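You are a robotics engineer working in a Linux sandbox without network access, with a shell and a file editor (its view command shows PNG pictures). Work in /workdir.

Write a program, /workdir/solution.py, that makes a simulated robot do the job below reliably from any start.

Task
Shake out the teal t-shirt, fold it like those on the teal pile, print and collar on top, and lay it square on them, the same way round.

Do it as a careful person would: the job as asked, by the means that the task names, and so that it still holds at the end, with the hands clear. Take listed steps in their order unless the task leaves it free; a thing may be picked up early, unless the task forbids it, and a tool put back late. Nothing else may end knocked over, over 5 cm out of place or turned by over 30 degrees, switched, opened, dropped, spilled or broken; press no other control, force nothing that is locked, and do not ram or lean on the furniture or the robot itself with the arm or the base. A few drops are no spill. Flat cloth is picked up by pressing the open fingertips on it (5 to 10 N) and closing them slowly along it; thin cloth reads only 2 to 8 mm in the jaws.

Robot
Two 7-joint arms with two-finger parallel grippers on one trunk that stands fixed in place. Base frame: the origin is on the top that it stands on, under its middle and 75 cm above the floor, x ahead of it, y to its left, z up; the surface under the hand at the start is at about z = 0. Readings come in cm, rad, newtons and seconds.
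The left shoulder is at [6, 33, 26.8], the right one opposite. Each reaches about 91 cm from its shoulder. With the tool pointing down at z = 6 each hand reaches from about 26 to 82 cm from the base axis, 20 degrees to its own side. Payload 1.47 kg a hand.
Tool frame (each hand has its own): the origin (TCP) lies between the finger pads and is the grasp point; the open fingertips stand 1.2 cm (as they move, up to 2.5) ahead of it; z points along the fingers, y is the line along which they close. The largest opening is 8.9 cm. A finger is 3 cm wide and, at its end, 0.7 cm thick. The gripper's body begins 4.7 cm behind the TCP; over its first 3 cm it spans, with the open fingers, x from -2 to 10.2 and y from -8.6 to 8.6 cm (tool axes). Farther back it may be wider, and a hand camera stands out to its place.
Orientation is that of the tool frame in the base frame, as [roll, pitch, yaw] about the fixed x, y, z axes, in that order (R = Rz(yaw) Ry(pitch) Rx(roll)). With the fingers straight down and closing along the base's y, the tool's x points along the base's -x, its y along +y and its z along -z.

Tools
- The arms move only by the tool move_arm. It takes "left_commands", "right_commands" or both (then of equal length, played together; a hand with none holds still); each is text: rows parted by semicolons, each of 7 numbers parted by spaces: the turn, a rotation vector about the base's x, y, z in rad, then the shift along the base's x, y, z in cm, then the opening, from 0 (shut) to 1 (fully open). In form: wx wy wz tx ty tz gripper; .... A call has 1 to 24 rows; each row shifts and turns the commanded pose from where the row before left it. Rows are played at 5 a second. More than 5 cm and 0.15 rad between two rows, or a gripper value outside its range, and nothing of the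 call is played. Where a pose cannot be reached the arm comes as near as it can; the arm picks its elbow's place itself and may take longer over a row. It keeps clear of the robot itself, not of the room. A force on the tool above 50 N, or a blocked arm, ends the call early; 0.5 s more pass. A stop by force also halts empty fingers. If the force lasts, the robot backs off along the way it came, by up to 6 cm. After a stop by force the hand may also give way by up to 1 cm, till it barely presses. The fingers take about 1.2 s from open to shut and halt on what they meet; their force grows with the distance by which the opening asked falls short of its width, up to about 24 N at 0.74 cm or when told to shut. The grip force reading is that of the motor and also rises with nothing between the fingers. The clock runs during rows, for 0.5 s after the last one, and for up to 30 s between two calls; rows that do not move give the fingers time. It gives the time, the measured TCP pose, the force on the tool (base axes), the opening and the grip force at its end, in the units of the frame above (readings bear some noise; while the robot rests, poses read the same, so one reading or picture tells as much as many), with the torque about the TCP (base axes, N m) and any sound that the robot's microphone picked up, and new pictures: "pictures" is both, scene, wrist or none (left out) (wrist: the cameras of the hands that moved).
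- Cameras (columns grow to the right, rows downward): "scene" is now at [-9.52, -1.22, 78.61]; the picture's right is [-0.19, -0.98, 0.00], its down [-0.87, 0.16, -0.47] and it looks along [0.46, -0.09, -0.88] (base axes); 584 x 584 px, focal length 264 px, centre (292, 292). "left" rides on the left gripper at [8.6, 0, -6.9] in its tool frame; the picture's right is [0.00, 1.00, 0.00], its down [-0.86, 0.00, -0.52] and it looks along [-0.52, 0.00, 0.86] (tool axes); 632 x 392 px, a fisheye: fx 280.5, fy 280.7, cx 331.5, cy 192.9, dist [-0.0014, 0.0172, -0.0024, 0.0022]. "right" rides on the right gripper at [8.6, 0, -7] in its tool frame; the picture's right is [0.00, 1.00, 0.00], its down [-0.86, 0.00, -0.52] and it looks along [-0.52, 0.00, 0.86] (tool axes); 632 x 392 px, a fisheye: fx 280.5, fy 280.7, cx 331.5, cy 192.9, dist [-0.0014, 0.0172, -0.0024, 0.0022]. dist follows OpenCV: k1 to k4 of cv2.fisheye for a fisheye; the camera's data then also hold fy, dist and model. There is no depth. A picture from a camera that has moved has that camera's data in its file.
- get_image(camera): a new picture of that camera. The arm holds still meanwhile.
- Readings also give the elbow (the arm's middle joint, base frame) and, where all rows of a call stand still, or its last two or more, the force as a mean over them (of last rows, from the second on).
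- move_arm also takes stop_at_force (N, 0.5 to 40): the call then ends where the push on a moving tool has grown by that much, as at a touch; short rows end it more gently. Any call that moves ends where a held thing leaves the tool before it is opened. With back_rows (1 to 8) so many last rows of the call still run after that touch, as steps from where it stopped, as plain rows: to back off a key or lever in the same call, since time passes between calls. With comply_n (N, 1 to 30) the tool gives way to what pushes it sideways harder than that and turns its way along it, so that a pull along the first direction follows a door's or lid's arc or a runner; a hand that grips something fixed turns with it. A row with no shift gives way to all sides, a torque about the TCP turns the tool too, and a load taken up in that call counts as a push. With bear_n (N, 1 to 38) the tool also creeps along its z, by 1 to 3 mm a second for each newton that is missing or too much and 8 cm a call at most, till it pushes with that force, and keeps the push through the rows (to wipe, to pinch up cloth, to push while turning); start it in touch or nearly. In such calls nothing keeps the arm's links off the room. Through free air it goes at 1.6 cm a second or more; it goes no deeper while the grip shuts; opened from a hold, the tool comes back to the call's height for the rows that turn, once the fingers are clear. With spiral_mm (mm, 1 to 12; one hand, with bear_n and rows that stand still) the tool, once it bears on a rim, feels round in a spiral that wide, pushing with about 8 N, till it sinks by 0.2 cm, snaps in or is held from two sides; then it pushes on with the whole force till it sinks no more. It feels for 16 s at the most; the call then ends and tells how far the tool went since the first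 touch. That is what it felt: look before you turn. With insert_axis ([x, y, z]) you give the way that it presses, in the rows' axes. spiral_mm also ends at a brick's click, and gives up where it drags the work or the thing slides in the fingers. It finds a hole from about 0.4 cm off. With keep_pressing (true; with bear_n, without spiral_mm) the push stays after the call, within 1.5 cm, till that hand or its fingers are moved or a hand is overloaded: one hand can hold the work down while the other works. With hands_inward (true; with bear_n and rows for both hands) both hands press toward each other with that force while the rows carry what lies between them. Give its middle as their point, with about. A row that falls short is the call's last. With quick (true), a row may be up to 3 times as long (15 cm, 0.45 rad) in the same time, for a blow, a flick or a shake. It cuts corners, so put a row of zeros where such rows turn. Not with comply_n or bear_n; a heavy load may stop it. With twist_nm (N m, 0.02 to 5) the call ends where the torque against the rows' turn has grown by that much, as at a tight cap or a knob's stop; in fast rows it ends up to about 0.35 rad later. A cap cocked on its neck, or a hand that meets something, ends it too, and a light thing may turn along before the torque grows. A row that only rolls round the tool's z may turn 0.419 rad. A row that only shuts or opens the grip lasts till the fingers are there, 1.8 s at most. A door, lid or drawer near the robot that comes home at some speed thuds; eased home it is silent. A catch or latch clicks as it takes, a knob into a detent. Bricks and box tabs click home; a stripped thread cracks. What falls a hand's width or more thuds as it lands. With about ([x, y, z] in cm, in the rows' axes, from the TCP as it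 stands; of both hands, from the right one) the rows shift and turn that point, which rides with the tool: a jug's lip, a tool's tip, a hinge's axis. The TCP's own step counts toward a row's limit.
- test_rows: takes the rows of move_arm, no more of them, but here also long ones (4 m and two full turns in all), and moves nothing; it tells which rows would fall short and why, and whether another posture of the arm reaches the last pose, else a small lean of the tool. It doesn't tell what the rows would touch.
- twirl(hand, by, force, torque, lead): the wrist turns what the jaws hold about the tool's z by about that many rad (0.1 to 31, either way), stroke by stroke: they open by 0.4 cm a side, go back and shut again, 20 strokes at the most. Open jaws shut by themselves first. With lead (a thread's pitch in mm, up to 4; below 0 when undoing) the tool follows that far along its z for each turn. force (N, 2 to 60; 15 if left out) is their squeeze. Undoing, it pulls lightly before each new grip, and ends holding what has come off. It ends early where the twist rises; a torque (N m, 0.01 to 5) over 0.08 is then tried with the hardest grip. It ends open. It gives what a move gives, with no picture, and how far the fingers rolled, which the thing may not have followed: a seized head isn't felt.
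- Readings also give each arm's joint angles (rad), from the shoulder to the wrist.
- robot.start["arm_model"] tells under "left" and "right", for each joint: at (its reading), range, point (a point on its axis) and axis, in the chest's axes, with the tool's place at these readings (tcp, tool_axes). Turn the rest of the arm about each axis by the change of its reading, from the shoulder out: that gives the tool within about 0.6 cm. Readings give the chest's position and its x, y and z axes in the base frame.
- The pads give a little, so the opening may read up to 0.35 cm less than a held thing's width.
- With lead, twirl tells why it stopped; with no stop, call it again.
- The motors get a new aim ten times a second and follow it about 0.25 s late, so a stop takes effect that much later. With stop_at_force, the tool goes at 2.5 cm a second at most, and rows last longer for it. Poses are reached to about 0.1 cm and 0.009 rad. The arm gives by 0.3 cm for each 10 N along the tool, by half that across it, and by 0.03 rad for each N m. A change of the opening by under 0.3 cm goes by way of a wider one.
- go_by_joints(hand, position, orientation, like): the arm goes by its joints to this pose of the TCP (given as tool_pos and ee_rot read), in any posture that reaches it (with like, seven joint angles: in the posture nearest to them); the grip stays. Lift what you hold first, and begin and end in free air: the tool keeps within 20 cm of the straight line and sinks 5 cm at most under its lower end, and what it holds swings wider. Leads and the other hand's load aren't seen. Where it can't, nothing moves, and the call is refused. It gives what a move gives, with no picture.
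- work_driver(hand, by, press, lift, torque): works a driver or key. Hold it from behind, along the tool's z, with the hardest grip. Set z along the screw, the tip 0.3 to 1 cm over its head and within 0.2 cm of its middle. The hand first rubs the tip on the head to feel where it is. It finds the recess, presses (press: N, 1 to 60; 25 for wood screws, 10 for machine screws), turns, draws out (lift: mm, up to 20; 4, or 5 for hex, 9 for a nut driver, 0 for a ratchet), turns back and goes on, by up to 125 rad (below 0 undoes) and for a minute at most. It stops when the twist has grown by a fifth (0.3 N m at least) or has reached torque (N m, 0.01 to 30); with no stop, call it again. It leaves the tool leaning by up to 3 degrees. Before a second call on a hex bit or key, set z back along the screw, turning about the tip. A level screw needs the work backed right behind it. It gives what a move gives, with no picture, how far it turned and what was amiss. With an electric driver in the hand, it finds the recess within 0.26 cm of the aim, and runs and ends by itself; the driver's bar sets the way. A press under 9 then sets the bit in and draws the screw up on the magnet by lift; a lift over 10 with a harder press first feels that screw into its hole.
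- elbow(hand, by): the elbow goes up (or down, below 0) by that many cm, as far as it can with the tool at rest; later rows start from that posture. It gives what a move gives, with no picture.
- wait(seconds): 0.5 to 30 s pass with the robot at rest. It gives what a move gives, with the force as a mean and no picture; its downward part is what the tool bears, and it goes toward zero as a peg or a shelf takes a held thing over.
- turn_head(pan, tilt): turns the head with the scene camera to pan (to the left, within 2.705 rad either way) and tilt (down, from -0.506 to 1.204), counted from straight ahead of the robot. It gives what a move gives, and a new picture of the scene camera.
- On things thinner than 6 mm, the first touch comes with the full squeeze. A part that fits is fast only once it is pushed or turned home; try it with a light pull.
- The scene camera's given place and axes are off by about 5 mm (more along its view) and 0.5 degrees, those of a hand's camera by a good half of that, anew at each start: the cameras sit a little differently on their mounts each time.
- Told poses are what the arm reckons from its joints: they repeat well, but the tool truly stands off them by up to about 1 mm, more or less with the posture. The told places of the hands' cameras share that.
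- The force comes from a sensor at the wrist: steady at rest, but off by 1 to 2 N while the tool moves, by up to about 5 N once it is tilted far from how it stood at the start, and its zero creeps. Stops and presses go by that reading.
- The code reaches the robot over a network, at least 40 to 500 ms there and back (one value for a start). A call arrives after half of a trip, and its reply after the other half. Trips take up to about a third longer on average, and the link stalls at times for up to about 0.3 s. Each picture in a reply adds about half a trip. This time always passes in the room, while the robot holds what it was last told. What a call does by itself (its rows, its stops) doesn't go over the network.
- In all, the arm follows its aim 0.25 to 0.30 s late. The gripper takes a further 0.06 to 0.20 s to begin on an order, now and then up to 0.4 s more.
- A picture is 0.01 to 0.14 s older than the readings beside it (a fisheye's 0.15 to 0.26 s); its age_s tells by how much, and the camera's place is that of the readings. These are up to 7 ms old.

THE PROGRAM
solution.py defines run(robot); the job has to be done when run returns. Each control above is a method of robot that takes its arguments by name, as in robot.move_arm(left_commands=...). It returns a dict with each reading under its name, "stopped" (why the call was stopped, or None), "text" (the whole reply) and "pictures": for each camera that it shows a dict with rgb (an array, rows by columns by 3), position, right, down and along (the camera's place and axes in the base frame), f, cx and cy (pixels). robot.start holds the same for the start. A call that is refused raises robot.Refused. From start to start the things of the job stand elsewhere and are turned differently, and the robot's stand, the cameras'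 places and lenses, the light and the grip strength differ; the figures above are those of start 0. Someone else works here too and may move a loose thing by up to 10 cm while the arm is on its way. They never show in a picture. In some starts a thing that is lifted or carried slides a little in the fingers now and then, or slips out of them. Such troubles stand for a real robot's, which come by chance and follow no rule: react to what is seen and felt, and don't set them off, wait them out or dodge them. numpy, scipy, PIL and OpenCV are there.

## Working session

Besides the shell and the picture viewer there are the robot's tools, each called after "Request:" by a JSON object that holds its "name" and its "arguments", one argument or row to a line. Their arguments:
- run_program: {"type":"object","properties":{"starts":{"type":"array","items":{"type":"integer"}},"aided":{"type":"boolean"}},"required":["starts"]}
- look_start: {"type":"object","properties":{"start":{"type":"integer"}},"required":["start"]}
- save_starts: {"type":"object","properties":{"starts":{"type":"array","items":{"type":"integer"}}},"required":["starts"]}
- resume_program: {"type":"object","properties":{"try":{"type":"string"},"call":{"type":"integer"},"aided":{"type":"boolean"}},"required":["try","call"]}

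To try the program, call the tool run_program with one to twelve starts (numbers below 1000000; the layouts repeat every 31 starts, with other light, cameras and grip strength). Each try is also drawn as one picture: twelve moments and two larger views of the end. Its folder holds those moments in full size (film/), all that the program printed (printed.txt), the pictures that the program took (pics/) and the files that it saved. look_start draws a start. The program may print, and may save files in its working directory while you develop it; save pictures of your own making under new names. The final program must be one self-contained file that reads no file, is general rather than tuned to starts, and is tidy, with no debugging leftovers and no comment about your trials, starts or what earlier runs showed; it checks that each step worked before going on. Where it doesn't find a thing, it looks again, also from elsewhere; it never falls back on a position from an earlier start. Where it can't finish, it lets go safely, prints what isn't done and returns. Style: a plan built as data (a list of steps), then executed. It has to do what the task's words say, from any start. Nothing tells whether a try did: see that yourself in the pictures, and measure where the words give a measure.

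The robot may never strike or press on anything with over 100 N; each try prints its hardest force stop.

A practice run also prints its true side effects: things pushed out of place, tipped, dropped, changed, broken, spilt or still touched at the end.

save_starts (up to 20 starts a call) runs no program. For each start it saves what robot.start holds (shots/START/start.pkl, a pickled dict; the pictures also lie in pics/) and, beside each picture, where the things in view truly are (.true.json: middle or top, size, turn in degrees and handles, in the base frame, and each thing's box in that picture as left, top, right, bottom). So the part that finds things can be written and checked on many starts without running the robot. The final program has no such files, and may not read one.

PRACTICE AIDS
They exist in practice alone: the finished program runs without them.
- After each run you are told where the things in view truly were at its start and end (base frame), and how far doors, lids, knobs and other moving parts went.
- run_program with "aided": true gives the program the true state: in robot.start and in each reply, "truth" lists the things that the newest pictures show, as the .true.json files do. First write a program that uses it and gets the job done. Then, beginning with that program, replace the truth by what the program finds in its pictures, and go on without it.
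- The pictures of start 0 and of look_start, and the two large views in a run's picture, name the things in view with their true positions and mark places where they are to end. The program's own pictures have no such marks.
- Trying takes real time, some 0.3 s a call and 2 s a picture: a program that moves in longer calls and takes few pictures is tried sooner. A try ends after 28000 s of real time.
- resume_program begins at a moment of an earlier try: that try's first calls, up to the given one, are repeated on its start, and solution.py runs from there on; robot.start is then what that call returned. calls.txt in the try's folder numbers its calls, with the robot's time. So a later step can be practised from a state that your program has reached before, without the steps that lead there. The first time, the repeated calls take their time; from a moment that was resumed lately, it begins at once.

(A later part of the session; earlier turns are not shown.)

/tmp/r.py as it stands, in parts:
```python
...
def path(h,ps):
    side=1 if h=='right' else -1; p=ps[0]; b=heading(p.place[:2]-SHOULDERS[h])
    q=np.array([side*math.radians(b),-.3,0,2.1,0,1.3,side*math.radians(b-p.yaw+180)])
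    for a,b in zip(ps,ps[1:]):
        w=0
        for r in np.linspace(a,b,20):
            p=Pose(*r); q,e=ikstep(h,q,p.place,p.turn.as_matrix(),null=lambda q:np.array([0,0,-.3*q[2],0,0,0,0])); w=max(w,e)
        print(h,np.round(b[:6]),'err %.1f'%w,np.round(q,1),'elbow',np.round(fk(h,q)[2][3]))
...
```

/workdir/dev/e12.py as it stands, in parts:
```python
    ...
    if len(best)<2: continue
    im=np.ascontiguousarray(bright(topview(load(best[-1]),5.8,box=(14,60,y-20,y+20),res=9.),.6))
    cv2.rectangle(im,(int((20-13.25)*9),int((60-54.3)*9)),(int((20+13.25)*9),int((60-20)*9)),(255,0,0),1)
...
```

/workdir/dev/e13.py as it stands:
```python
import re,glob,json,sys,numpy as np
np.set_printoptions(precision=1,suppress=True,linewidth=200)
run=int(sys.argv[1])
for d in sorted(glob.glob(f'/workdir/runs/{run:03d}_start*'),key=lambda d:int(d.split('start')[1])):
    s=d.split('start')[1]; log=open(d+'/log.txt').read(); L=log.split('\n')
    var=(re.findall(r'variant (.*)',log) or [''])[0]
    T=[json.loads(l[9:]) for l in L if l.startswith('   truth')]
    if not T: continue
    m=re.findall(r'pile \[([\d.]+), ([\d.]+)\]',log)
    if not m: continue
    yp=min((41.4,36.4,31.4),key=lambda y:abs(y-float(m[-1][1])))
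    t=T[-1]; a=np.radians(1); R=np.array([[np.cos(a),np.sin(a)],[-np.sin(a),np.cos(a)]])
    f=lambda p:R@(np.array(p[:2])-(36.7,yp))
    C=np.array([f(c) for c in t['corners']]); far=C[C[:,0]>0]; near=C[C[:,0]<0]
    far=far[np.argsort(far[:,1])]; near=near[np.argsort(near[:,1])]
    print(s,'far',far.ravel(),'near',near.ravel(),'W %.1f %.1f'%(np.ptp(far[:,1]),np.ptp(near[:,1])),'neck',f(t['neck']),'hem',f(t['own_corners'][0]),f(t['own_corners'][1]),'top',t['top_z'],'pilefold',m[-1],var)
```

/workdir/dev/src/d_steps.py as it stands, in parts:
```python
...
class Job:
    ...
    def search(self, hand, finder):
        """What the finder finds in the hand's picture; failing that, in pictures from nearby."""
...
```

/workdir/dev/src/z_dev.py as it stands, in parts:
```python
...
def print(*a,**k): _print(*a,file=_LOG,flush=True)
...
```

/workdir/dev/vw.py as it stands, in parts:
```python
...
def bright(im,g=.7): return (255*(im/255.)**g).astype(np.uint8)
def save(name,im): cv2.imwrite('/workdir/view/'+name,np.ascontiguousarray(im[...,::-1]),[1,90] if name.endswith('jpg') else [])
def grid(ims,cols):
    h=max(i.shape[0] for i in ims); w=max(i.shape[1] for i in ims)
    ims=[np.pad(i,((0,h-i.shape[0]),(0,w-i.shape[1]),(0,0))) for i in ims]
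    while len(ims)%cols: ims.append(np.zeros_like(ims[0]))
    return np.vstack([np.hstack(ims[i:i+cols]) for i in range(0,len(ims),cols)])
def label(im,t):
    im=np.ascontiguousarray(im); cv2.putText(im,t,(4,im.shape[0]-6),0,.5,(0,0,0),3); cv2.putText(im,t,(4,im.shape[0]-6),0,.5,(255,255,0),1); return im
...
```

Request:
{"name": "run_program", "arguments": {
  "starts": [113,114,115,116,117,118,119,120,121,122,123,124],
  "aided": true
}}

```text
start 113: the program ran to its end; ended at 117 s after 49 calls; force stops 0; side effects: none; picture: runs/020_start113/film.png
truly, at the start (base frame, cm): teal t-shirt middle [31.3, -1.1, 2.1], its own corners (two of the hem, then the upper outer ends) [[23.8, 2.4, 0.2], [36.0, 22.0, 0.2], [51.8, -14.0, 1.8], [15.4, 7.7, 0.3]], the middle of its top edge [27.7, -22.5, 0.2], 40% lying open; folded teal t-shirt middle [36.6, 41.4, 2.9], turned 91.0 degrees; folded teal t-shirt middle [34.9, 40.9, 0.9], turned 89.0 degrees
truly, at the end (base frame, cm): teal t-shirt middle [36.8, 41.2, 5.3], its own corners (two of the hem, then the upper outer ends) [[23.8, 35.6, 4.5], [24.5, 45.6, 4.8], [28.5, 40.5, 5.7], [25.7, 43.5, 5.3]], the middle of its top edge [19.6, 40.6, 4.1], 28% lying open; folded teal t-shirt middle [36.7, 41.4, 2.9], turned 91.0 degrees; folded teal t-shirt middle [34.9, 40.9, 0.9], turned 89.0 degrees

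start 114: the program ran to its end; ended at 114 s after 49 calls; force stops 0; side effects: none; picture: runs/020_start114/film.png
truly, at the start (base frame, cm): teal t-shirt middle [27.7, -8.9, 2.1], its own corners (two of the hem, then the upper outer ends) [[19.8, -6.4, 0.2], [29.3, 14.6, 0.2], [49.8, -18.9, 1.8], [10.8, -2.2, 0.3]], the middle of its top edge [27.0, -30.5, 0.2], 40% lying open; folded teal t-shirt middle [36.7, 36.4, 2.9], turned 91.0 degrees; folded teal t-shirt middle [34.9, 35.9, 0.9], turned 89.0 degrees
truly, at the end (base frame, cm): teal t-shirt middle [38.0, 36.4, 5.1], its own corners (two of the hem, then the upper outer ends) [[23.6, 29.9, 4.9], [22.4, 40.8, 4.5], [31.2, 34.5, 4.4], [28.9, 41.4, 5.9]], the middle of its top edge [19.8, 37.2, 4.1], 29% lying open; folded teal t-shirt middle [36.7, 36.4, 2.9], turned 91.0 degrees; folded teal t-shirt middle [34.9, 35.9, 0.9], turned 89.0 degrees

start 115: the program ran to its end; ended at 118 s after 48 calls; force stops 0; side effects: none; picture: runs/020_start115/film.png
truly, at the start (base frame, cm): teal t-shirt middle [28.7, -3.6, 2.1], its own corners (two of the hem, then the upper outer ends) [[21.5, 0.4, 0.2], [34.9, 19.1, 0.2], [48.3, -17.8, 1.8], [13.5, 6.3, 0.3]], the middle of its top edge [23.7, -24.6, 0.2], 40% lying open; folded teal t-shirt middle [36.7, 41.4, 2.9], turned 91.0 degrees; folded teal t-shirt middle [34.9, 40.9, 0.9], turned 89.0 degrees
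truly, at the end (base frame, cm): teal t-shirt middle [37.4, 41.3, 5.1], its own corners (two of the hem, then the upper outer ends) [[23.4, 31.2, 4.1], [25.6, 44.7, 5.1], [29.6, 40.9, 4.4], [25.4, 42.3, 4.8]], the middle of its top edge [18.7, 43.2, 4.1], 30% lying open; folded teal t-shirt middle [36.7, 41.4, 2.9], turned 91.0 degrees; folded teal t-shirt middle [34.9, 40.9, 0.9], turned 89.0 degrees

start 116: the program ran to its end; ended at 107 s after 49 calls; force stops 0; side effects: none; picture: runs/020_start116/film.png
truly, at the start (base frame, cm): teal t-shirt middle [27.9, -1.5, 2.1], its own corners (two of the hem, then the upper outer ends) [[20.3, 1.6, 0.2], [31.4, 21.8, 0.2], [49.1, -13.3, 1.8], [11.6, 6.5, 0.3]], the middle of its top edge [25.4, -23.0, 0.2], 40% lying open; folded teal t-shirt middle [36.7, 41.4, 2.9], turned 91.0 degrees; folded teal t-shirt middle [34.9, 40.9, 0.9], turned 89.0 degrees; circuit card middle [26.9, -51.5, 4.0], turned 90.0 degrees
truly, at the end (base frame, cm): teal t-shirt middle [37.7, 41.2, 5.2], its own corners (two of the hem, then the upper outer ends) [[23.2, 36.3, 4.9], [22.6, 47.2, 4.8], [31.4, 40.8, 4.4], [26.5, 40.4, 4.6]], the middle of its top edge [20.1, 42.0, 4.1], 28% lying open; folded teal t-shirt middle [36.7, 41.4, 2.9], turned 91.0 degrees; folded teal t-shirt middle [34.9, 40.9, 0.9], turned 89.0 degrees

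start 117: the program ran to its end; ended at 110 s after 49 calls; force stops 0; side effects: none; picture: runs/020_start117/film.png
truly, at the start (base frame, cm): teal t-shirt middle [31.0, -4.4, 2.1], its own corners (two of the hem, then the upper outer ends) [[23.1, -2.1, 0.2], [32.1, 19.1, 0.2], [53.2, -14.0, 1.8], [14.0, 1.9, 0.3]], the middle of its top edge [30.7, -26.1, 0.2], 40% lying open; folded teal t-shirt middle [36.7, 41.4, 2.9], turned 91.0 degrees; folded teal t-shirt middle [34.9, 40.9, 0.9], turned 89.0 degrees
truly, at the end (base frame, cm): teal t-shirt middle [37.8, 42.4, 5.4], its own corners (two of the hem, then the upper outer ends) [[24.5, 36.4, 4.7], [23.9, 48.2, 4.5], [29.7, 40.4, 4.4], [29.1, 45.7, 5.9]], the middle of its top edge [20.0, 43.6, 4.1], 27% lying open; folded teal t-shirt middle [36.7, 41.4, 2.9], turned 91.0 degrees; folded teal t-shirt middle [34.9, 40.9, 0.9], turned 89.0 degrees

start 118: the program ran to its end; ended at 109 s after 49 calls; force stops 0; side effects: none; picture: runs/020_start118/film.png
truly, at the start (base frame, cm): teal t-shirt middle [32.2, -2.2, 2.1], its own corners (two of the hem, then the upper outer ends) [[24.6, 1.1, 0.2], [36.4, 20.9, 0.2], [52.9, -14.7, 1.8], [16.1, 6.3, 0.3]], the middle of its top edge [29.0, -23.7, 0.2], 40% lying open; folded teal t-shirt middle [36.7, 41.4, 2.9], turned 91.0 degrees; folded teal t-shirt middle [34.9, 40.9, 0.9], turned 89.0 degrees
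truly, at the end (base frame, cm): teal t-shirt middle [38.0, 41.4, 5.2], its own corners (two of the hem, then the upper outer ends) [[23.1, 32.8, 4.7], [23.0, 46.7, 4.5], [30.8, 40.1, 5.0], [28.8, 47.0, 6.3]], the middle of its top edge [20.3, 40.3, 4.1], 28% lying open; folded teal t-shirt middle [36.7, 41.4, 2.9], turned 91.0 degrees; folded teal t-shirt middle [34.9, 40.9, 0.9], turned 89.0 degrees

start 119: the program ran to its end; ended at 111 s after 50 calls; force stops 0; side effects: none; picture: runs/020_start119/film.png
truly, at the start (base frame, cm): teal t-shirt middle [27.8, -2.5, 2.1], its own corners (two of the hem, then the upper outer ends) [[20.3, 0.9, 0.2], [32.4, 20.6, 0.2], [48.4, -15.3, 1.8], [11.9, 6.3, 0.3]], the middle of its top edge [24.3, -23.9, 0.2], 40% lying open; folded teal t-shirt middle [36.7, 41.4, 2.9], turned 91.0 degrees; folded teal t-shirt middle [34.9, 40.9, 0.9], turned 89.0 degrees; circuit card middle [26.9, -51.5, 4.0], turned 90.0 degrees
truly, at the end (base frame, cm): teal t-shirt middle [37.8, 41.1, 5.2], its own corners (two of the hem, then the upper outer ends) [[22.1, 34.6, 4.6], [22.7, 46.0, 4.6], [29.8, 39.2, 5.1], [29.5, 46.9, 5.8]], the middle of its top edge [19.9, 41.1, 4.1], 27% lying open; folded teal t-shirt middle [36.7, 41.4, 2.9], turned 91.0 degrees; folded teal t-shirt middle [34.9, 40.9, 0.9], turned 89.0 degrees

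start 120: the program ran to its end; ended at 115 s after 49 calls; force stops 0; side effects: none; picture: runs/020_start120/film.png
truly, at the start (base frame, cm): teal t-shirt middle [28.0, -4.4, 2.1], its own corners (two of the hem, then the upper outer ends) [[20.2, -1.7, 0.2], [30.3, 19.0, 0.2], [49.8, -15.1, 1.8], [11.3, 2.8, 0.3]], the middle of its top edge [26.6, -26.0, 0.2], 40% lying open; folded teal t-shirt middle [36.6, 41.4, 2.9], turned 91.0 degrees; folded teal t-shirt middle [34.9, 40.9, 0.9], turned 89.0 degrees
truly, at the end (base frame, cm): teal t-shirt middle [37.8, 41.8, 5.3], its own corners (two of the hem, then the upper outer ends) [[25.1, 35.5, 4.3], [23.0, 46.5, 4.3], [28.5, 44.8, 5.1], [29.4, 47.4, 6.4]], the middle of its top edge [20.1, 41.3, 4.1], 28% lying open; folded teal t-shirt middle [36.7, 41.4, 2.9], turned 91.0 degrees; folded teal t-shirt middle [34.9, 40.9, 0.9], turned 89.0 degrees

start 121: the program ran to its end; ended at 125 s after 50 calls; force stops 0; side effects: none; picture: runs/020_start121/film.png
truly, at the start (base frame, cm): teal t-shirt middle [28.3, -4.2, 2.1], its own corners (two of the hem, then the upper outer ends) [[21.6, 0.7, 0.2], [37.4, 17.6, 0.2], [45.9, -20.8, 1.8], [14.4, 7.6, 0.3]], the middle of its top edge [20.6, -24.4, 0.2], 40% lying open; folded teal t-shirt middle [36.7, 41.4, 2.9], turned 91.0 degrees; folded teal t-shirt middle [34.9, 40.9, 0.9], turned 89.0 degrees
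truly, at the end (base frame, cm): teal t-shirt middle [37.8, 41.6, 5.2], its own corners (two of the hem, then the upper outer ends) [[23.7, 35.2, 5.0], [23.0, 46.4, 4.5], [28.2, 40.7, 5.0], [28.5, 44.7, 5.4]], the middle of its top edge [20.0, 40.5, 4.1], 29% lying open; folded teal t-shirt middle [36.7, 41.4, 2.9], turned 91.0 degrees; folded teal t-shirt middle [34.9, 40.9, 0.9], turned 89.0 degrees

start 122: the program ran to its end; ended at 111 s after 49 calls; force stops 0; side effects: none; picture: runs/020_start122/film.png
truly, at the start (base frame, cm): teal t-shirt middle [32.6, 0.4, 2.1], its own corners (two of the hem, then the upper outer ends) [[25.0, 3.8, 0.2], [37.0, 23.5, 0.2], [53.3, -12.2, 1.8], [16.6, 9.1, 0.3]], the middle of its top edge [29.2, -21.0, 0.2], 40% lying open; folded teal t-shirt middle [36.7, 41.4, 2.9], turned 91.0 degrees; folded teal t-shirt middle [34.9, 40.9, 0.9], turned 89.0 degrees
truly, at the end (base frame, cm): teal t-shirt middle [37.4, 41.8, 5.3], its own corners (two of the hem, then the upper outer ends) [[23.7, 35.3, 4.5], [24.3, 45.8, 5.6], [29.0, 42.4, 4.6], [27.2, 44.0, 5.8]], the middle of its top edge [19.9, 40.9, 4.1], 29% lying open; folded teal t-shirt middle [36.7, 41.4, 2.9], turned 91.0 degrees; folded teal t-shirt middle [34.9, 40.9, 0.9], turned 89.0 degrees

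start 123: the program ran to its end; ended at 104 s after 49 calls; force stops 0; side effects: none; picture: runs/020_start123/film.png
truly, at the start (base frame, cm): teal t-shirt middle [28.8, -2.0, 2.1], its own corners (two of the hem, then the upper outer ends) [[21.2, 1.2, 0.2], [32.8, 21.1, 0.2], [49.6, -14.4, 1.8], [12.7, 6.4, 0.3]], the middle of its top edge [25.7, -23.5, 0.2], 40% lying open; folded teal t-shirt middle [36.7, 41.4, 2.9], turned 91.0 degrees; folded teal t-shirt middle [34.9, 40.9, 0.9], turned 89.0 degrees
truly, at the end (base frame, cm): teal t-shirt middle [37.5, 42.4, 5.2], its own corners (two of the hem, then the upper outer ends) [[23.0, 35.6, 4.4], [23.7, 45.8, 4.8], [30.1, 40.9, 5.0], [28.7, 47.9, 6.0]], the middle of its top edge [19.2, 43.7, 4.1], 29% lying open; folded teal t-shirt middle [36.7, 41.4, 2.9], turned 91.0 degrees; folded teal t-shirt middle [34.9, 40.9, 0.9], turned 89.0 degrees

start 124: the program ran to its end; ended at 108 s after 49 calls; force stops 0; side effects: none; picture: runs/020_start124/film.png
truly, at the start (base frame, cm): teal t-shirt middle [28.2, -5.0, 2.1], its own corners (two of the hem, then the upper outer ends) [[20.6, -2.0, 0.2], [31.6, 18.3, 0.2], [49.4, -16.7, 1.8], [11.9, 2.9, 0.3]], the middle of its top edge [25.8, -26.5, 0.2], 40% lying open; folded teal t-shirt middle [36.7, 41.4, 2.9], turned 91.0 degrees; folded teal t-shirt middle [34.9, 40.9, 0.9], turned 89.0 degrees
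truly, at the end (base frame, cm): teal t-shirt middle [37.3, 41.0, 5.3], its own corners (two of the hem, then the upper outer ends) [[24.0, 32.7, 4.2], [23.6, 47.4, 5.4], [28.7, 42.6, 4.7], [27.4, 44.7, 6.2]], the middle of its top edge [19.6, 39.9, 4.1], 29% lying open; folded teal t-shirt middle [36.7, 41.4, 2.9], turned 91.0 degrees; folded teal t-shirt middle [34.9, 40.9, 0.9], turned 89.0 degrees
```

```bash
cd /workdir/dev; sed -i 's/topview(load(best\[-1\]),5.8/topview(load(best[-1]),5.0/' e12.py; python3 e12.py 20; python3 e13.py 20
```

```text
113 SKEW=0 _SEAM=6.9 WIDTH=24.6 WIDTH=25.6 FLAP=11.5 | 48/41 44/33 | 41/37 37/37 | 70/81 67/78
    collar [ 41.4 -45.1] dir 89.8 L 68.2 8:-12.2/13.5 20:-11.8/13.9 35:-11.9/14.1 50:-11.9/13.6 63:-12.3/14.2 | hemx 44.1 37.4 neck 41.1 top 8.3
114  | 45/40 35/35 | 35/47 35/45 | 85/80 75/75
    collar [ 40.9 -51.3] dir 89.8 L 69.0 8:-13.0/13.3 20:-12.6/13.8 35:-13.1/14.1 50:-13.0/13.9 63:-12.8/13.5 | hemx 45.0 36.8 neck 40.5 top 7.4
115 _SEAM=6.6 WIDTH=24.6 | 36/36 33/33 | 36/40 36/36 33/36 | 76/79 76/73
    collar [ 42.3 -45.5] dir 89.6 L 67.2 8:-11.6/13.3 20:-11.3/14.2 35:-11.4/14.4 50:-11.6/14.3 63:-12.0/14.2 | hemx 45.4 37.1 neck 41.3 top 7.9
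116 SKEW=0 _SEAM=6.9 WIDTH=24.6 WIDTH=25.6 FLAP=11.5 | 37/39 28/32 | 37/64 37/37 37/32 | 87/64 71/60
    collar [ 40.4 -46.6] dir 89.3 L 69.1 8:-13.3/13.0 20:-13.1/13.5 35:-13.2/13.4 50:-13.4/13.6 63:-13.4/13.8 | hemx 44.7 34.7 neck 40.6 top 8.1
117  | 36/56 26/33 | 43/53 40/49 | 73/76 69/69
    collar [ 40.4 -45.7] dir 89.8 L 67.3 8:-13.2/11.9 20:-13.0/12.7 35:-12.9/12.8 50:-13.2/12.6 63:-13.3/13.3 | hemx 45.8 33.9 neck 40.4 top 8.1
118 _SEAM=6.6 WIDTH=24.6 | 44/40 40/36 | 40/47 36/44 | 84/80 80/76
    collar [ 41.6 -46.1] dir 89.2 L 68.3 8:-11.7/14.0 20:-11.3/14.7 35:-11.6/14.9 50:-11.8/14.9 63:-12.1/14.6 | hemx 46.8 36.3 neck 41.8 top 7.7
119 SKEW=0 _SEAM=6.9 WIDTH=24.6 WIDTH=25.6 FLAP=11.5 | 35/40 32/35 | 45/35 40/35 | 83/72 77/67
    collar [ 41.1 -48.3] dir 89.6 L 68.5 8:-12.1/13.3 20:-11.7/13.7 35:-11.7/14.0 50:-11.9/13.9 63:-12.5/14.0 | hemx 44.4 35.9 neck 41.6 top 7.4
120  | 29/47 23/44 | 47/36 44/36 39/36 | 68/73 65/68
    collar [ 40.8 -46.5] dir 89.1 L 68.4 8:-13.0/12.9 20:-12.1/13.6 35:-12.2/13.9 50:-12.3/13.3 63:-12.3/13.0 | hemx 46.8 34.9 neck 40.6 top 7.7
121 _SEAM=6.6 WIDTH=24.6 | 35/47 31/39 | 51/39 47/35 43/35 | 74/62 66/62
    collar [ 42.6 -46.1] dir 90.0 L 67.9 8:-11.3/14.2 20:-10.7/14.7 35:-10.8/14.9 50:-11.0/14.8 63:-11.5/14.9 | hemx 44.8 36.1 neck 42.1 top 7.7
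122 SKEW=0 _SEAM=6.9 WIDTH=24.6 WIDTH=25.6 FLAP=11.5 | 40/35 33/33 | 40/35 35/35 | 68/73
    collar [ 41.7 -46.5] dir 89.2 L 69.4 8:-12.3/13.7 20:-12.0/14.5 35:-12.4/14.7 50:-12.4/14.7 63:-12.4/14.1 | hemx 46.0 36.5 neck 41.3 top 7.8
123  | 36/40 33/36 | 40/40 40/36 | 76/63 69/63
    collar [ 41.7 -45.7] dir 89.8 L 67.6 8:-12.5/13.5 20:-11.8/14.0 35:-12.1/14.3 50:-12.4/14.0 63:-12.4/14.5 | hemx 45.5 35.4 neck 41.2 top 7.4
124 _SEAM=6.6 WIDTH=24.6 | 41/43 24/41 | 41/35 35/35 | 68/76 65/73
    collar [ 41.3 -46.7] dir 88.5 L 68.2 8:-11.9/14.2 20:-11.4/14.4 35:-11.7/14.8 50:-11.7/14.7 63:-11.3/13.8 | hemx 45.9 35.0 neck 41.4 top 8.1
113 far [ 16.7 -12.3  16.1  13.1] near [-15.  -14.6 -16.7  12.6] W 25.4 27.2 neck [-17.1  -0.5] hem [-13.   -5.6] [-12.1   4.4] top 8.3 pilefold ('54.41', '41.99') SKEW=0 _SEAM=6.9 WIDTH=24.6 WIDTH=25.6 FLAP=11.5
114 far [ 16.5 -14.1  17.4  12.8] near [-14.8 -13.5 -15.8  14.1] W 26.9 27.6 neck [-16.9   1.1] hem [-13.2  -6.3] [-14.2   4.6] top 7.4 pilefold ('54.55', '36.57') 
115 far [ 16.4 -12.9  17.6  12.5] near [-15.2 -14.8 -16.8  14. ] W 25.4 28.8 neck [-18.    2.1] hem [-13.5 -10. ] [-11.    3.5] top 7.9 pilefold ('54.61', '41.52') _SEAM=6.6 WIDTH=24.6
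116 far [ 16.2 -14.   17.5  12.5] near [-14.6 -14.1 -16.   12.6] W 26.5 26.7 neck [-16.6   0.9] hem [-13.6  -4.9] [-14.   6.] top 8.1 pilefold ('54.49', '41.43') SKEW=0 _SEAM=6.9 WIDTH=24.6 WIDTH=25.6 FLAP=11.5
117 far [ 16.  -12.8  17.   12.6] near [-15.7 -12.1 -17.   12.6] W 25.4 24.7 neck [-16.7   2.5] hem [-12.3  -4.8] [-12.7   7. ] top 8.1 pilefold ('54.49', '41.96') 
118 far [ 16.9 -12.8  17.2  13.2] near [-15.4 -13.7 -15.9  12.7] W 26.0 26.4 neck [-16.4  -0.8] hem [-13.7  -8.4] [-13.6   5.5] top 7.7 pilefold ('54.64', '42.11') _SEAM=6.6 WIDTH=24.6
119 far [ 16.3 -13.3  17.6  11.7] near [-16.1 -12.3 -16.3  12.2] W 25.0 24.5 neck [-16.8  -0. ] hem [-14.7  -6.5] [-13.9   4.8] top 7.4 pilefold ('54.48', '41.61') SKEW=0 _SEAM=6.9 WIDTH=24.6 WIDTH=25.6 FLAP=11.5
120 far [ 16.6 -13.3  16.1  13. ] near [-14.8 -13.3 -15.   14. ] W 26.3 27.3 neck [-16.6   0.2] hem [-11.7  -5.7] [-13.6   5.3] top 7.7 pilefold ('54.5', '41.47') 
121 far [ 17.  -12.5  17.6  11.7] near [-15.8 -12.9 -14.1  15.1] W 24.2 28.1 neck [-16.7  -0.6] hem [-13.1  -6. ] [-13.6   5.2] top 7.7 pilefold ('54.57', '41.55') _SEAM=6.6 WIDTH=24.6
122 far [ 16.2 -13.   16.6  13.1] near [-14.7 -14.4 -15.4  12. ] W 26.1 26.4 neck [-16.8  -0.2] hem [-13.1  -5.9] [-12.3   4.6] top 7.8 pilefold ('54.57', '42.16') SKEW=0 _SEAM=6.9 WIDTH=24.6 WIDTH=25.6 FLAP=11.5
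123 far [ 16.  -12.9  17.8  12.6] near [-16.6 -12.  -15.6  16. ] W 25.5 28.0 neck [-17.5   2.6] hem [-13.8  -5.6] [-12.9   4.6] top 7.4 pilefold ('54.44', '41.89') 
124 far [ 16.8 -13.1  16.   12.8] near [-16.1 -13.2 -15.1  13.6] W 25.9 26.8 neck [-17.1  -1.2] hem [-12.8  -8.5] [-13.    6.2] top 8.1 pilefold ('54.33', '41.2') _SEAM=6.6 WIDTH=24.6
```

View /workdir/view/v.jpg

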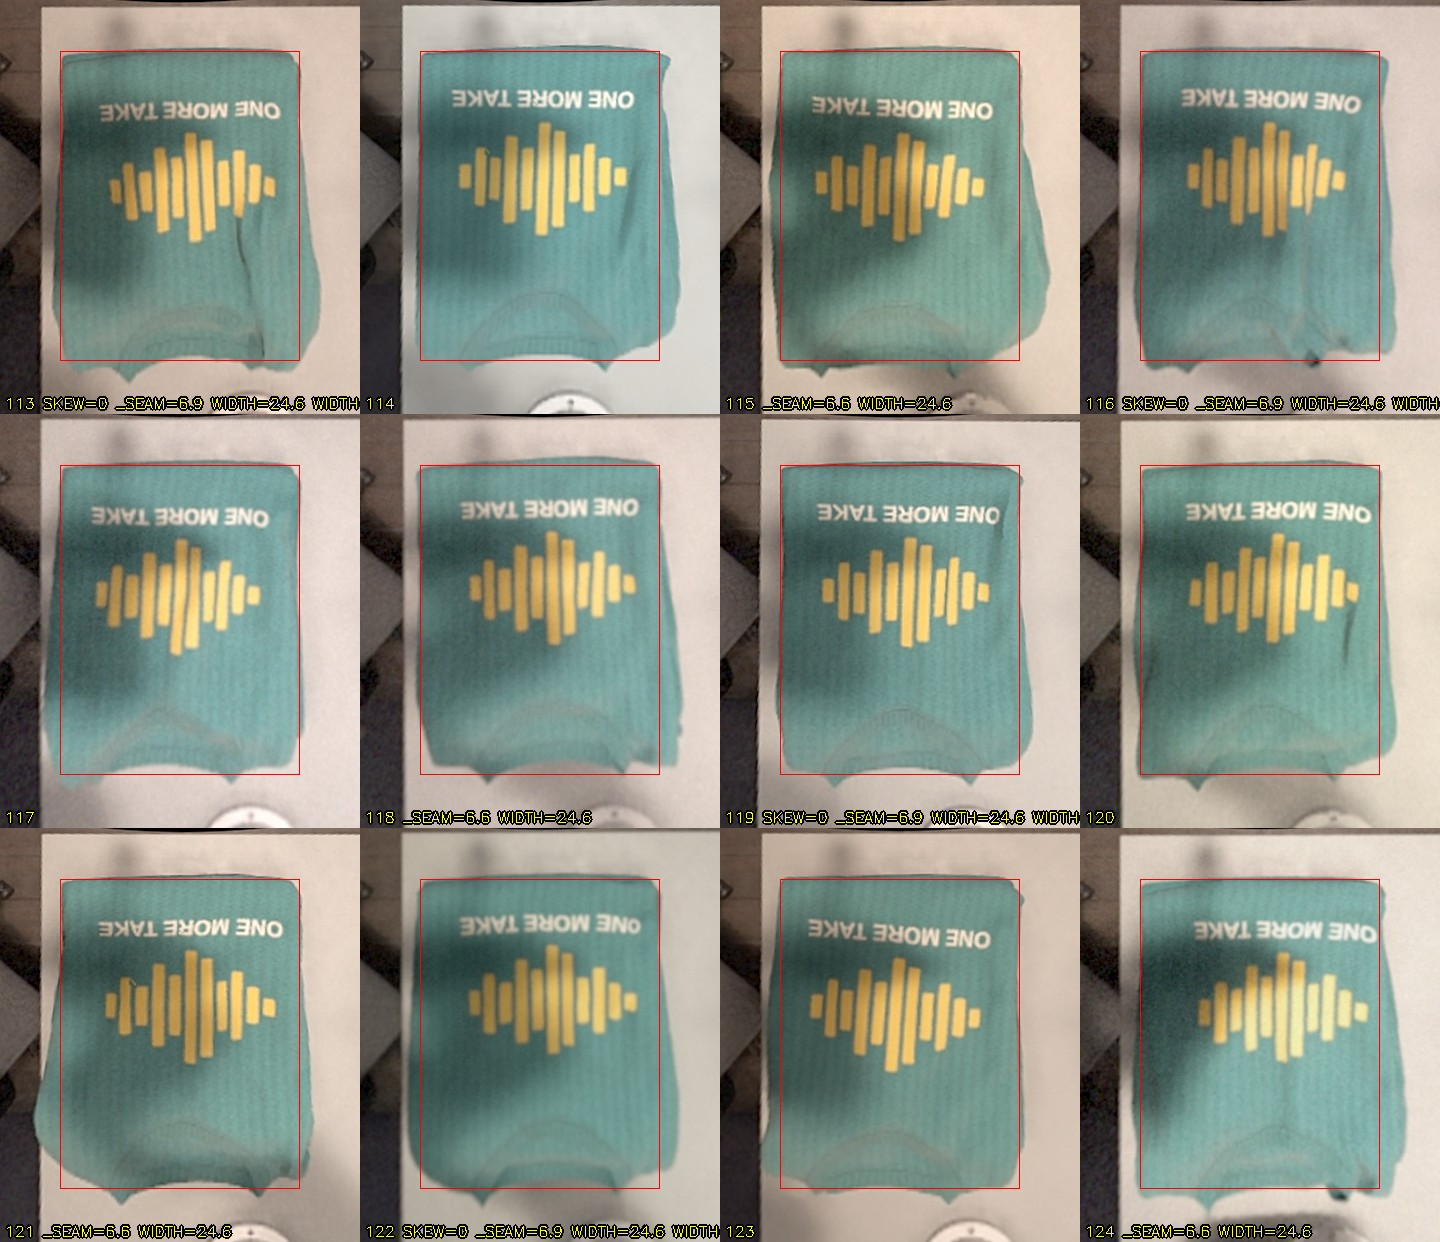

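```bash
cd /workdir/runs; python3 - <<'E'
import json,re
for s in (115,119,121,114):
    L=open(f'020_start{s}/log.txt').read().split('\n'); print(s)
    for i,l in enumerate(L):
        if re.match(r'#\d+ \[.*\] (halve|lay_on_pile|take_by_half_line)',l) and L[i+1].startswith('   truth'):
            t=json.loads(L[i+1][9:]); print(l[:40], 'own',t['own_corners'],'neck',t['neck'],'cor',t['corners'])
E
ls 020_start115/film 020_start121/film; cat 020_start115/calls.txt | sed -n 28,42p | cut -c1-100
```

```text
115
#27 [63.4/1277] take_by_half_line : l[44 own [[45.4, 22.8, 0.5], [37.1, 21.5, 0.2], [47.8, -31.1, 0.1], [31.9, -31.1, 0.5]] neck [41.3, -44.7, 0.2] cor [[53.5, -43.8, 0.9], [54.7, 22.5, 1.6], [27.9, 21.4, 0.2], [29.8, -44.5, 0.6]]
#30 [69.6/1316] take_by_half_line : l[32 own [[45.4, 22.8, 0.5], [37.1, 21.5, 0.2], [47.8, -31.1, 0.1], [31.9, -31.1, 0.5]] neck [41.3, -44.7, 0.2] cor [[53.5, -43.8, 0.9], [54.7, 22.5, 1.6], [27.9, 21.4, 0.2], [29.8, -44.5, 0.6]]
#33 [74.2/1495] take_by_half_line pinch: own [[45.3, 19.6, 0.4], [36.9, 18.5, 0.2], [48.0, -28.5, 0.1], [32.0, -28.2, 0.5]] neck [41.2, -41.9, 0.2] cor [[53.4, -41.0, 1.1], [54.5, 19.4, 1.9], [27.7, 18.2, 0.2], [29.6, -41.4, 0.7]]
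#34 [78.3/1653] halve : l[29.3 -8.1 41.6 own [[47.6, -8.5, 9.1], [34.1, -9.3, 10.3], [38.1, -9.1, 16.3], [35.3, -11.5, 13.5]] neck [35.3, -12.2, 6.5] cor [[50.8, -13.3, 9.6], [49.9, -2.1, 11.8], [24.6, -8.1, 34.8], [24.2, -15.6, 8.6]]
#35 [79.7/1690] halve elbow: l[29.2 -8.2 own [[47.6, -8.6, 9.0], [34.0, -9.4, 10.3], [38.0, -9.3, 16.3], [35.2, -11.6, 13.5]] neck [35.2, -12.4, 6.5] cor [[50.8, -13.3, 9.6], [50.0, -2.2, 11.7], [24.5, -8.1, 34.8], [24.1, -15.7, 8.6]]
#36 [85.8/1892] lay_on_pile : l[21.1 49. own [[21.8, 32.7, 9.5], [20.1, 44.7, 11.2], [20.2, 40.9, 17.1], [17.7, 42.3, 13.8]] neck [17.0, 43.8, 7.4] cor [[26.5, 28.4, 11.8], [20.8, 54.3, 35.7], [13.0, 54.4, 9.6], [15.0, 29.7, 10.2]]
#37 [91.9/2143] lay_on_pile : l[52.4 50. own [[23.4, 31.2, 4.2], [25.7, 44.7, 5.1], [29.6, 40.9, 4.4], [25.4, 42.3, 4.9]] neck [18.7, 43.2, 4.1] cor [[53.0, 29.2, 4.7], [52.6, 54.0, 7.2], [19.8, 55.1, 5.1], [21.8, 26.3, 3.3]]
#38 [93.6/2198] lay_on_pile : l[52.5 50. own [[23.4, 31.2, 4.1], [25.6, 44.7, 5.1], [29.6, 40.9, 4.4], [25.4, 42.3, 4.8]] neck [18.7, 43.2, 4.1] cor [[52.6, 28.8, 4.7], [53.2, 54.0, 8.0], [19.7, 55.1, 5.0], [21.8, 26.3, 3.2]]
#39 [95.7/2234] lay_on_pile : l[54.5 51. own [[23.4, 31.2, 4.1], [25.6, 44.7, 5.1], [29.6, 40.9, 4.4], [25.4, 42.3, 4.8]] neck [18.7, 43.2, 4.1] cor [[53.0, 28.8, 6.1], [54.0, 54.2, 6.6], [19.7, 55.1, 5.0], [21.8, 26.4, 3.2]]
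119
#27 [58.4/1226] take_by_half_line : l[45 own [[44.4, 20.7, 0.2], [35.9, 19.7, 0.2], [49.3, -32.6, 0.1], [32.3, -33.4, 0.5]] neck [41.6, -46.6, 0.2] cor [[53.7, -45.4, 1.2], [54.2, 20.5, 1.5], [27.2, 18.4, 0.2], [30.3, -46.4, 0.2]]
#30 [63.7/1253] take_by_half_line : l[ 3 own [[44.4, 20.7, 0.2], [35.9, 19.7, 0.2], [49.3, -32.6, 0.1], [32.3, -33.4, 0.5]] neck [41.6, -46.6, 0.2] cor [[53.7, -45.4, 1.2], [54.2, 20.5, 1.5], [27.2, 18.4, 0.2], [30.3, -46.4, 0.2]]
#33 [67.6/1384] take_by_half_line pinch: own [[44.0, 17.8, 0.2], [35.5, 16.6, 0.2], [49.7, -29.7, 0.1], [32.6, -30.6, 0.5]] neck [42.1, -43.7, 0.2] cor [[54.2, -42.4, 1.2], [53.7, 17.7, 1.5], [26.9, 15.1, 0.2], [30.7, -43.6, 0.2]]
#34 [71.5/1533] halve : l[ 28.6 -10.5  4 own [[45.3, -10.8, 8.4], [33.1, -12.0, 8.9], [39.6, -11.3, 17.3], [30.7, -14.4, 18.5]] neck [37.7, -15.4, 8.1] cor [[50.6, -16.4, 13.7], [50.1, -5.5, 10.1], [26.0, -8.5, 9.8], [25.9, -17.9, 8.9]]
#35 [72.9/1571] halve elbow: l[ 28.6 -10 own [[45.4, -11.2, 8.4], [33.1, -12.0, 8.9], [39.7, -11.4, 17.3], [30.7, -14.3, 18.5]] neck [37.7, -15.2, 8.1] cor [[50.7, -16.3, 13.7], [50.3, -5.9, 10.0], [26.1, -8.3, 9.8], [25.9, -17.9, 8.9]]
#36 [76.1/1678] lay_on_pile : l[29.1 24. own [[39.2, 12.5, 10.8], [30.8, 21.3, 11.3], [35.2, 16.3, 19.7], [27.6, 21.3, 20.8]] neck [30.7, 15.6, 10.5] cor [[46.0, 9.7, 12.3], [29.7, 28.2, 14.0], [21.3, 23.6, 13.4], [37.9, 4.6, 15.9]]
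#37 [78.9/1788] lay_on_pile : l[20.9 49. own [[18.8, 37.3, 9.2], [16.5, 45.4, 10.0], [18.6, 39.4, 18.2], [15.2, 46.3, 19.4]] neck [10.9, 40.2, 10.3] cor [[21.8, 29.4, 35.5], [20.8, 53.9, 42.0], [10.7, 52.8, 12.5], [16.4, 29.7, 35.9]]
#38 [80.8/1852] lay_on_pile elbow: l[21. own [[21.0, 37.1, 9.2], [19.1, 45.6, 9.8], [20.0, 39.6, 18.2], [16.7, 46.4, 19.2]] neck [13.4, 40.2, 9.8] cor [[22.6, 29.8, 30.2], [20.9, 53.8, 42.0], [12.6, 52.7, 12.0], [16.6, 29.6, 35.8]]
#39 [85.8/2081] lay_on_pile : l[52.4 50. own [[22.1, 34.6, 4.7], [22.7, 45.9, 4.7], [29.8, 39.2, 5.1], [29.5, 46.9, 5.9]] neck [19.8, 41.1, 4.1] cor [[52.4, 29.0, 6.0], [52.4, 54.0, 8.4], [20.2, 53.3, 4.9], [20.8, 28.7, 4.8]]
#40 [88.0/2161] lay_on_pile : l[52.5 50. own [[22.1, 34.6, 4.6], [22.7, 45.9, 4.7], [29.8, 39.2, 5.1], [29.5, 46.9, 5.9]] neck [19.8, 41.1, 4.1] cor [[52.5, 28.8, 6.0], [52.9, 53.5, 7.1], [20.2, 53.3, 4.8], [20.9, 28.7, 4.8]]
#41 [89.8/2207] lay_on_pile : l[54.4 51. own [[22.1, 34.6, 4.6], [22.7, 45.9, 4.7], [29.8, 39.2, 5.1], [29.5, 46.9, 5.9]] neck [19.8, 41.1, 4.1] cor [[52.8, 28.6, 5.7], [53.8, 53.6, 5.7], [20.2, 53.3, 4.8], [20.8, 28.7, 4.8]]
121
#27 [69.1/1422] take_by_half_line : l[45 own [[44.8, 23.1, 0.2], [36.1, 21.7, 0.2], [47.8, -32.1, 0.1], [32.1, -31.2, 0.6]] neck [42.1, -44.4, 0.2] cor [[53.8, -43.2, 0.1], [54.2, 22.7, 0.4], [27.4, 20.9, 0.5], [29.2, -44.2, 1.1]]
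#30 [75.3/1454] take_by_half_line : l[ 3 own [[44.8, 23.1, 0.2], [36.1, 21.7, 0.2], [47.8, -32.1, 0.1], [32.1, -31.2, 0.6]] neck [42.1, -44.4, 0.2] cor [[53.8, -43.2, 0.1], [54.2, 22.7, 0.4], [27.4, 20.9, 0.5], [29.2, -44.2, 1.1]]
#33 [80.0/1574] take_by_half_line pinch: own [[44.8, 20.2, 0.2], [36.3, 19.0, 0.2], [48.2, -29.1, 0.1], [32.4, -28.5, 0.6]] neck [42.7, -41.4, 0.2] cor [[54.5, -40.1, 0.1], [54.2, 19.8, 0.4], [27.5, 18.2, 0.4], [29.8, -41.6, 1.2]]
#34 [84.1/1739] halve : l[28.8 -8.9 41.6 own [[46.0, -8.9, 9.0], [33.5, -10.1, 9.3], [38.5, -11.9, 15.6], [30.1, -12.3, 18.1]] neck [37.3, -13.5, 7.9] cor [[49.7, -13.1, 14.6], [50.8, -1.0, 12.5], [25.0, -8.2, 28.9], [26.0, -19.7, 11.1]]
#35 [85.9/1794] halve elbow: l[28.8 -8.9 own [[46.0, -8.9, 9.0], [33.4, -10.1, 9.3], [38.5, -11.9, 15.6], [30.1, -12.4, 18.1]] neck [37.2, -13.6, 7.9] cor [[49.7, -13.1, 14.6], [51.0, -1.2, 12.5], [25.0, -8.2, 28.9], [26.0, -19.8, 11.2]]
#36 [89.2/1908] lay_on_pile : l[28.9 25. own [[38.4, 13.0, 11.3], [31.1, 21.9, 11.6], [32.3, 16.8, 17.6], [27.4, 22.7, 20.4]] neck [30.8, 16.9, 10.2] cor [[47.0, 14.4, 14.5], [29.7, 29.2, 16.7], [19.5, 23.1, 13.2], [36.9, 6.4, 17.0]]
#37 [92.3/2021] lay_on_pile : l[20.9 49. own [[19.9, 37.3, 9.7], [16.5, 45.3, 10.2], [14.6, 40.9, 16.4], [15.9, 46.8, 19.0]] neck [13.8, 40.5, 9.3] cor [[20.8, 28.5, 38.7], [20.6, 53.4, 32.4], [8.3, 52.3, 12.4], [13.3, 31.5, 10.2]]
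#38 [94.2/2080] lay_on_pile elbow: l[21. own [[22.0, 37.3, 9.9], [18.6, 45.2, 10.0], [16.2, 40.8, 16.2], [17.1, 46.7, 18.9]] neck [16.0, 40.7, 9.1] cor [[21.8, 29.2, 10.3], [21.3, 53.1, 29.7], [10.6, 52.5, 11.8], [16.4, 29.8, 34.3]]
#39 [99.4/2257] lay_on_pile : l[52.5 50. own [[23.8, 35.2, 5.1], [23.0, 46.4, 4.5], [28.2, 40.8, 5.1], [28.6, 44.8, 5.5]] neck [19.9, 40.5, 4.1] cor [[52.8, 29.6, 6.1], [52.3, 53.8, 7.4], [22.3, 56.3, 3.3], [21.2, 28.2, 5.0]]
#40 [101.0/2292] lay_on_pile : l[52.5 50 own [[23.8, 35.2, 5.0], [23.0, 46.4, 4.5], [28.2, 40.8, 5.0], [28.5, 44.8, 5.4]] neck [19.9, 40.5, 4.1] cor [[53.0, 29.5, 6.2], [53.3, 53.2, 7.4], [22.3, 56.3, 3.3], [21.1, 28.2, 5.0]]
#41 [102.6/2314] lay_on_pile : l[54.5 51 own [[23.7, 35.2, 5.0], [23.0, 46.4, 4.5], [28.2, 40.8, 5.0], [28.5, 44.8, 5.4]] neck [19.9, 40.5, 4.1] cor [[53.5, 29.2, 5.9], [53.7, 53.4, 6.6], [22.3, 56.3, 3.3], [21.1, 28.2, 4.9]]
114
#27 [63.5/1274] take_by_half_line : l[45 own [[45.0, 17.2, 0.2], [36.8, 16.7, 0.2], [47.9, -36.1, 0.1], [33.6, -37.3, 0.5]] neck [40.5, -49.8, 0.2] cor [[53.9, -48.5, 1.1], [54.2, 17.1, 0.6], [27.7, 16.1, 0.2], [29.0, -49.8, 1.4]]
#30 [68.9/1309] take_by_half_line : l[ 3 own [[45.0, 17.2, 0.2], [36.8, 16.7, 0.2], [47.9, -36.1, 0.1], [33.6, -37.3, 0.5]] neck [40.5, -49.8, 0.2] cor [[53.9, -48.5, 1.0], [54.2, 17.1, 0.6], [27.7, 16.1, 0.2], [29.0, -49.8, 1.4]]
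#33 [73.2/1459] take_by_half_line pinch: own [[45.2, 14.0, 0.2], [36.8, 13.8, 0.2], [48.5, -33.4, 0.1], [33.9, -34.6, 0.5]] neck [41.1, -46.9, 0.2] cor [[54.5, -45.4, 1.0], [54.5, 13.8, 0.4], [27.6, 13.1, 0.2], [29.4, -47.0, 1.4]]
#34 [77.2/1608] halve : l[ 28.  -10.8  4 own [[44.2, -11.4, 9.9], [32.8, -11.9, 8.6], [38.8, -11.3, 17.3], [30.5, -14.6, 18.2]] neck [35.7, -15.2, 7.7] cor [[49.5, -15.8, 10.6], [50.8, -6.6, 10.9], [24.4, -10.5, 41.4], [24.6, -18.7, 9.1]]
#35 [78.7/1650] halve elbow: l[ 28.1 -10 own [[44.2, -11.4, 9.9], [32.8, -11.8, 8.6], [38.8, -11.2, 17.3], [30.5, -14.5, 18.2]] neck [35.7, -15.1, 7.7] cor [[49.5, -15.7, 10.6], [50.9, -6.7, 10.9], [24.4, -10.5, 41.4], [24.6, -18.6, 9.1]]
#36 [83.7/1840] lay_on_pile : l[21.  45. own [[17.9, 31.0, 10.8], [17.2, 41.1, 9.7], [18.0, 34.6, 18.2], [15.7, 41.9, 18.7]] neck [12.5, 38.1, 9.4] cor [[22.3, 24.0, 10.9], [21.3, 49.1, 42.1], [10.1, 48.8, 11.1], [13.6, 25.0, 10.3]]
#37 [85.7/1908] lay_on_pile elbow: l[21. own [[19.6, 31.3, 10.8], [19.5, 41.2, 9.6], [19.4, 34.5, 18.3], [17.0, 41.9, 18.6]] neck [14.4, 38.1, 9.1] cor [[24.0, 24.0, 11.1], [21.3, 49.1, 42.1], [11.9, 48.7, 10.7], [15.2, 25.4, 11.5]]
#38 [90.8/2140] lay_on_pile : l[52.4 45. own [[23.7, 29.9, 4.9], [22.4, 40.8, 4.5], [31.2, 34.5, 4.4], [29.0, 41.3, 6.0]] neck [19.8, 37.2, 4.1] cor [[51.9, 22.6, 6.1], [52.7, 49.6, 8.5], [20.7, 50.2, 4.5], [22.2, 22.7, 4.0]]
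#39 [92.9/2211] lay_on_pile : l[52.5 45. own [[23.6, 29.9, 4.9], [22.4, 40.8, 4.5], [31.2, 34.5, 4.4], [28.9, 41.3, 6.0]] neck [19.8, 37.2, 4.1] cor [[52.5, 22.9, 6.4], [53.0, 49.3, 8.2], [20.7, 50.2, 4.5], [22.2, 22.6, 4.0]]
#40 [94.0/2241] lay_on_pile : l[54.4 46. own [[23.6, 29.9, 4.9], [22.4, 40.8, 4.5], [31.2, 34.5, 4.4], [28.9, 41.3, 6.0]] neck [19.8, 37.2, 4.1] cor [[53.3, 22.7, 5.5], [53.7, 49.6, 6.5], [20.7, 50.2, 4.5], [22.2, 22.6, 4.0]]
020_start115/film:
00_0s.png
01_9s.png
02_20s.png
03_34s.png
04_41s.png
05_56s.png
06_63s.png
07_78s.png
08_86s.png
09_98s.png
10_107s.png
11_118s.png

020_start121/film:
00_0s.png
01_9s.png
02_20s.png
03_33s.png
04_50s.png
05_63s.png
06_69s.png
07_84s.png
08_94s.png
09_105s.png
10_114s.png
11_125s.png
28 63.8 s get_image
29 64.4 s get_image
30 69.6 s move_arm
31 69.9 s get_image
32 70.5 s get_image
33 74.2 s move_arm
34 78.3 s move_arm
35 79.7 s elbow
36 85.8 s move_arm
37 91.9 s move_arm
38 93.6 s move_arm
39 95.7 s move_arm
40 97.8 s move_arm
41 102.7 s move_arm
42 106.8 s move_arm
```

```bash
cd /workdir/runs; python3 - <<'E'
import sys; sys.path.insert(0,'/workdir/dev')
from vw import *
import re
ims=[]
for d in sorted(glob.glob('/workdir/runs/020_start*')):
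    L=open(d+'/log.txt').read()
    t0=float(re.search(r'\[([\d.]+)/\d+\] halve',L)[1])-1; t1=[float(x) for x in re.findall(r'\[([\d.]+)/\d+\] lay_on_pile',L)][-3]
    for f in sorted(glob.glob(d+'/film/*')):
        t=float(re.search(r'_(\d+)s',f)[1])
        if t0<=t<=t1:
            im=cv2.imread(f)[...,::-1]; h=im.shape[0]
            im=im[int(.25*h):int(.68*h),0:int(.62*h)]
            ims.append(label(cv2.resize(bright(im,.6),(500,347),interpolation=cv2.INTER_CUBIC),f'{d[-3:]} t={t-t0:.0f}/{t1-t0:.0f}'))
print(len(ims),h); save('v.jpg',grid(ims[:12],3))
E
```

```text
19 400
```

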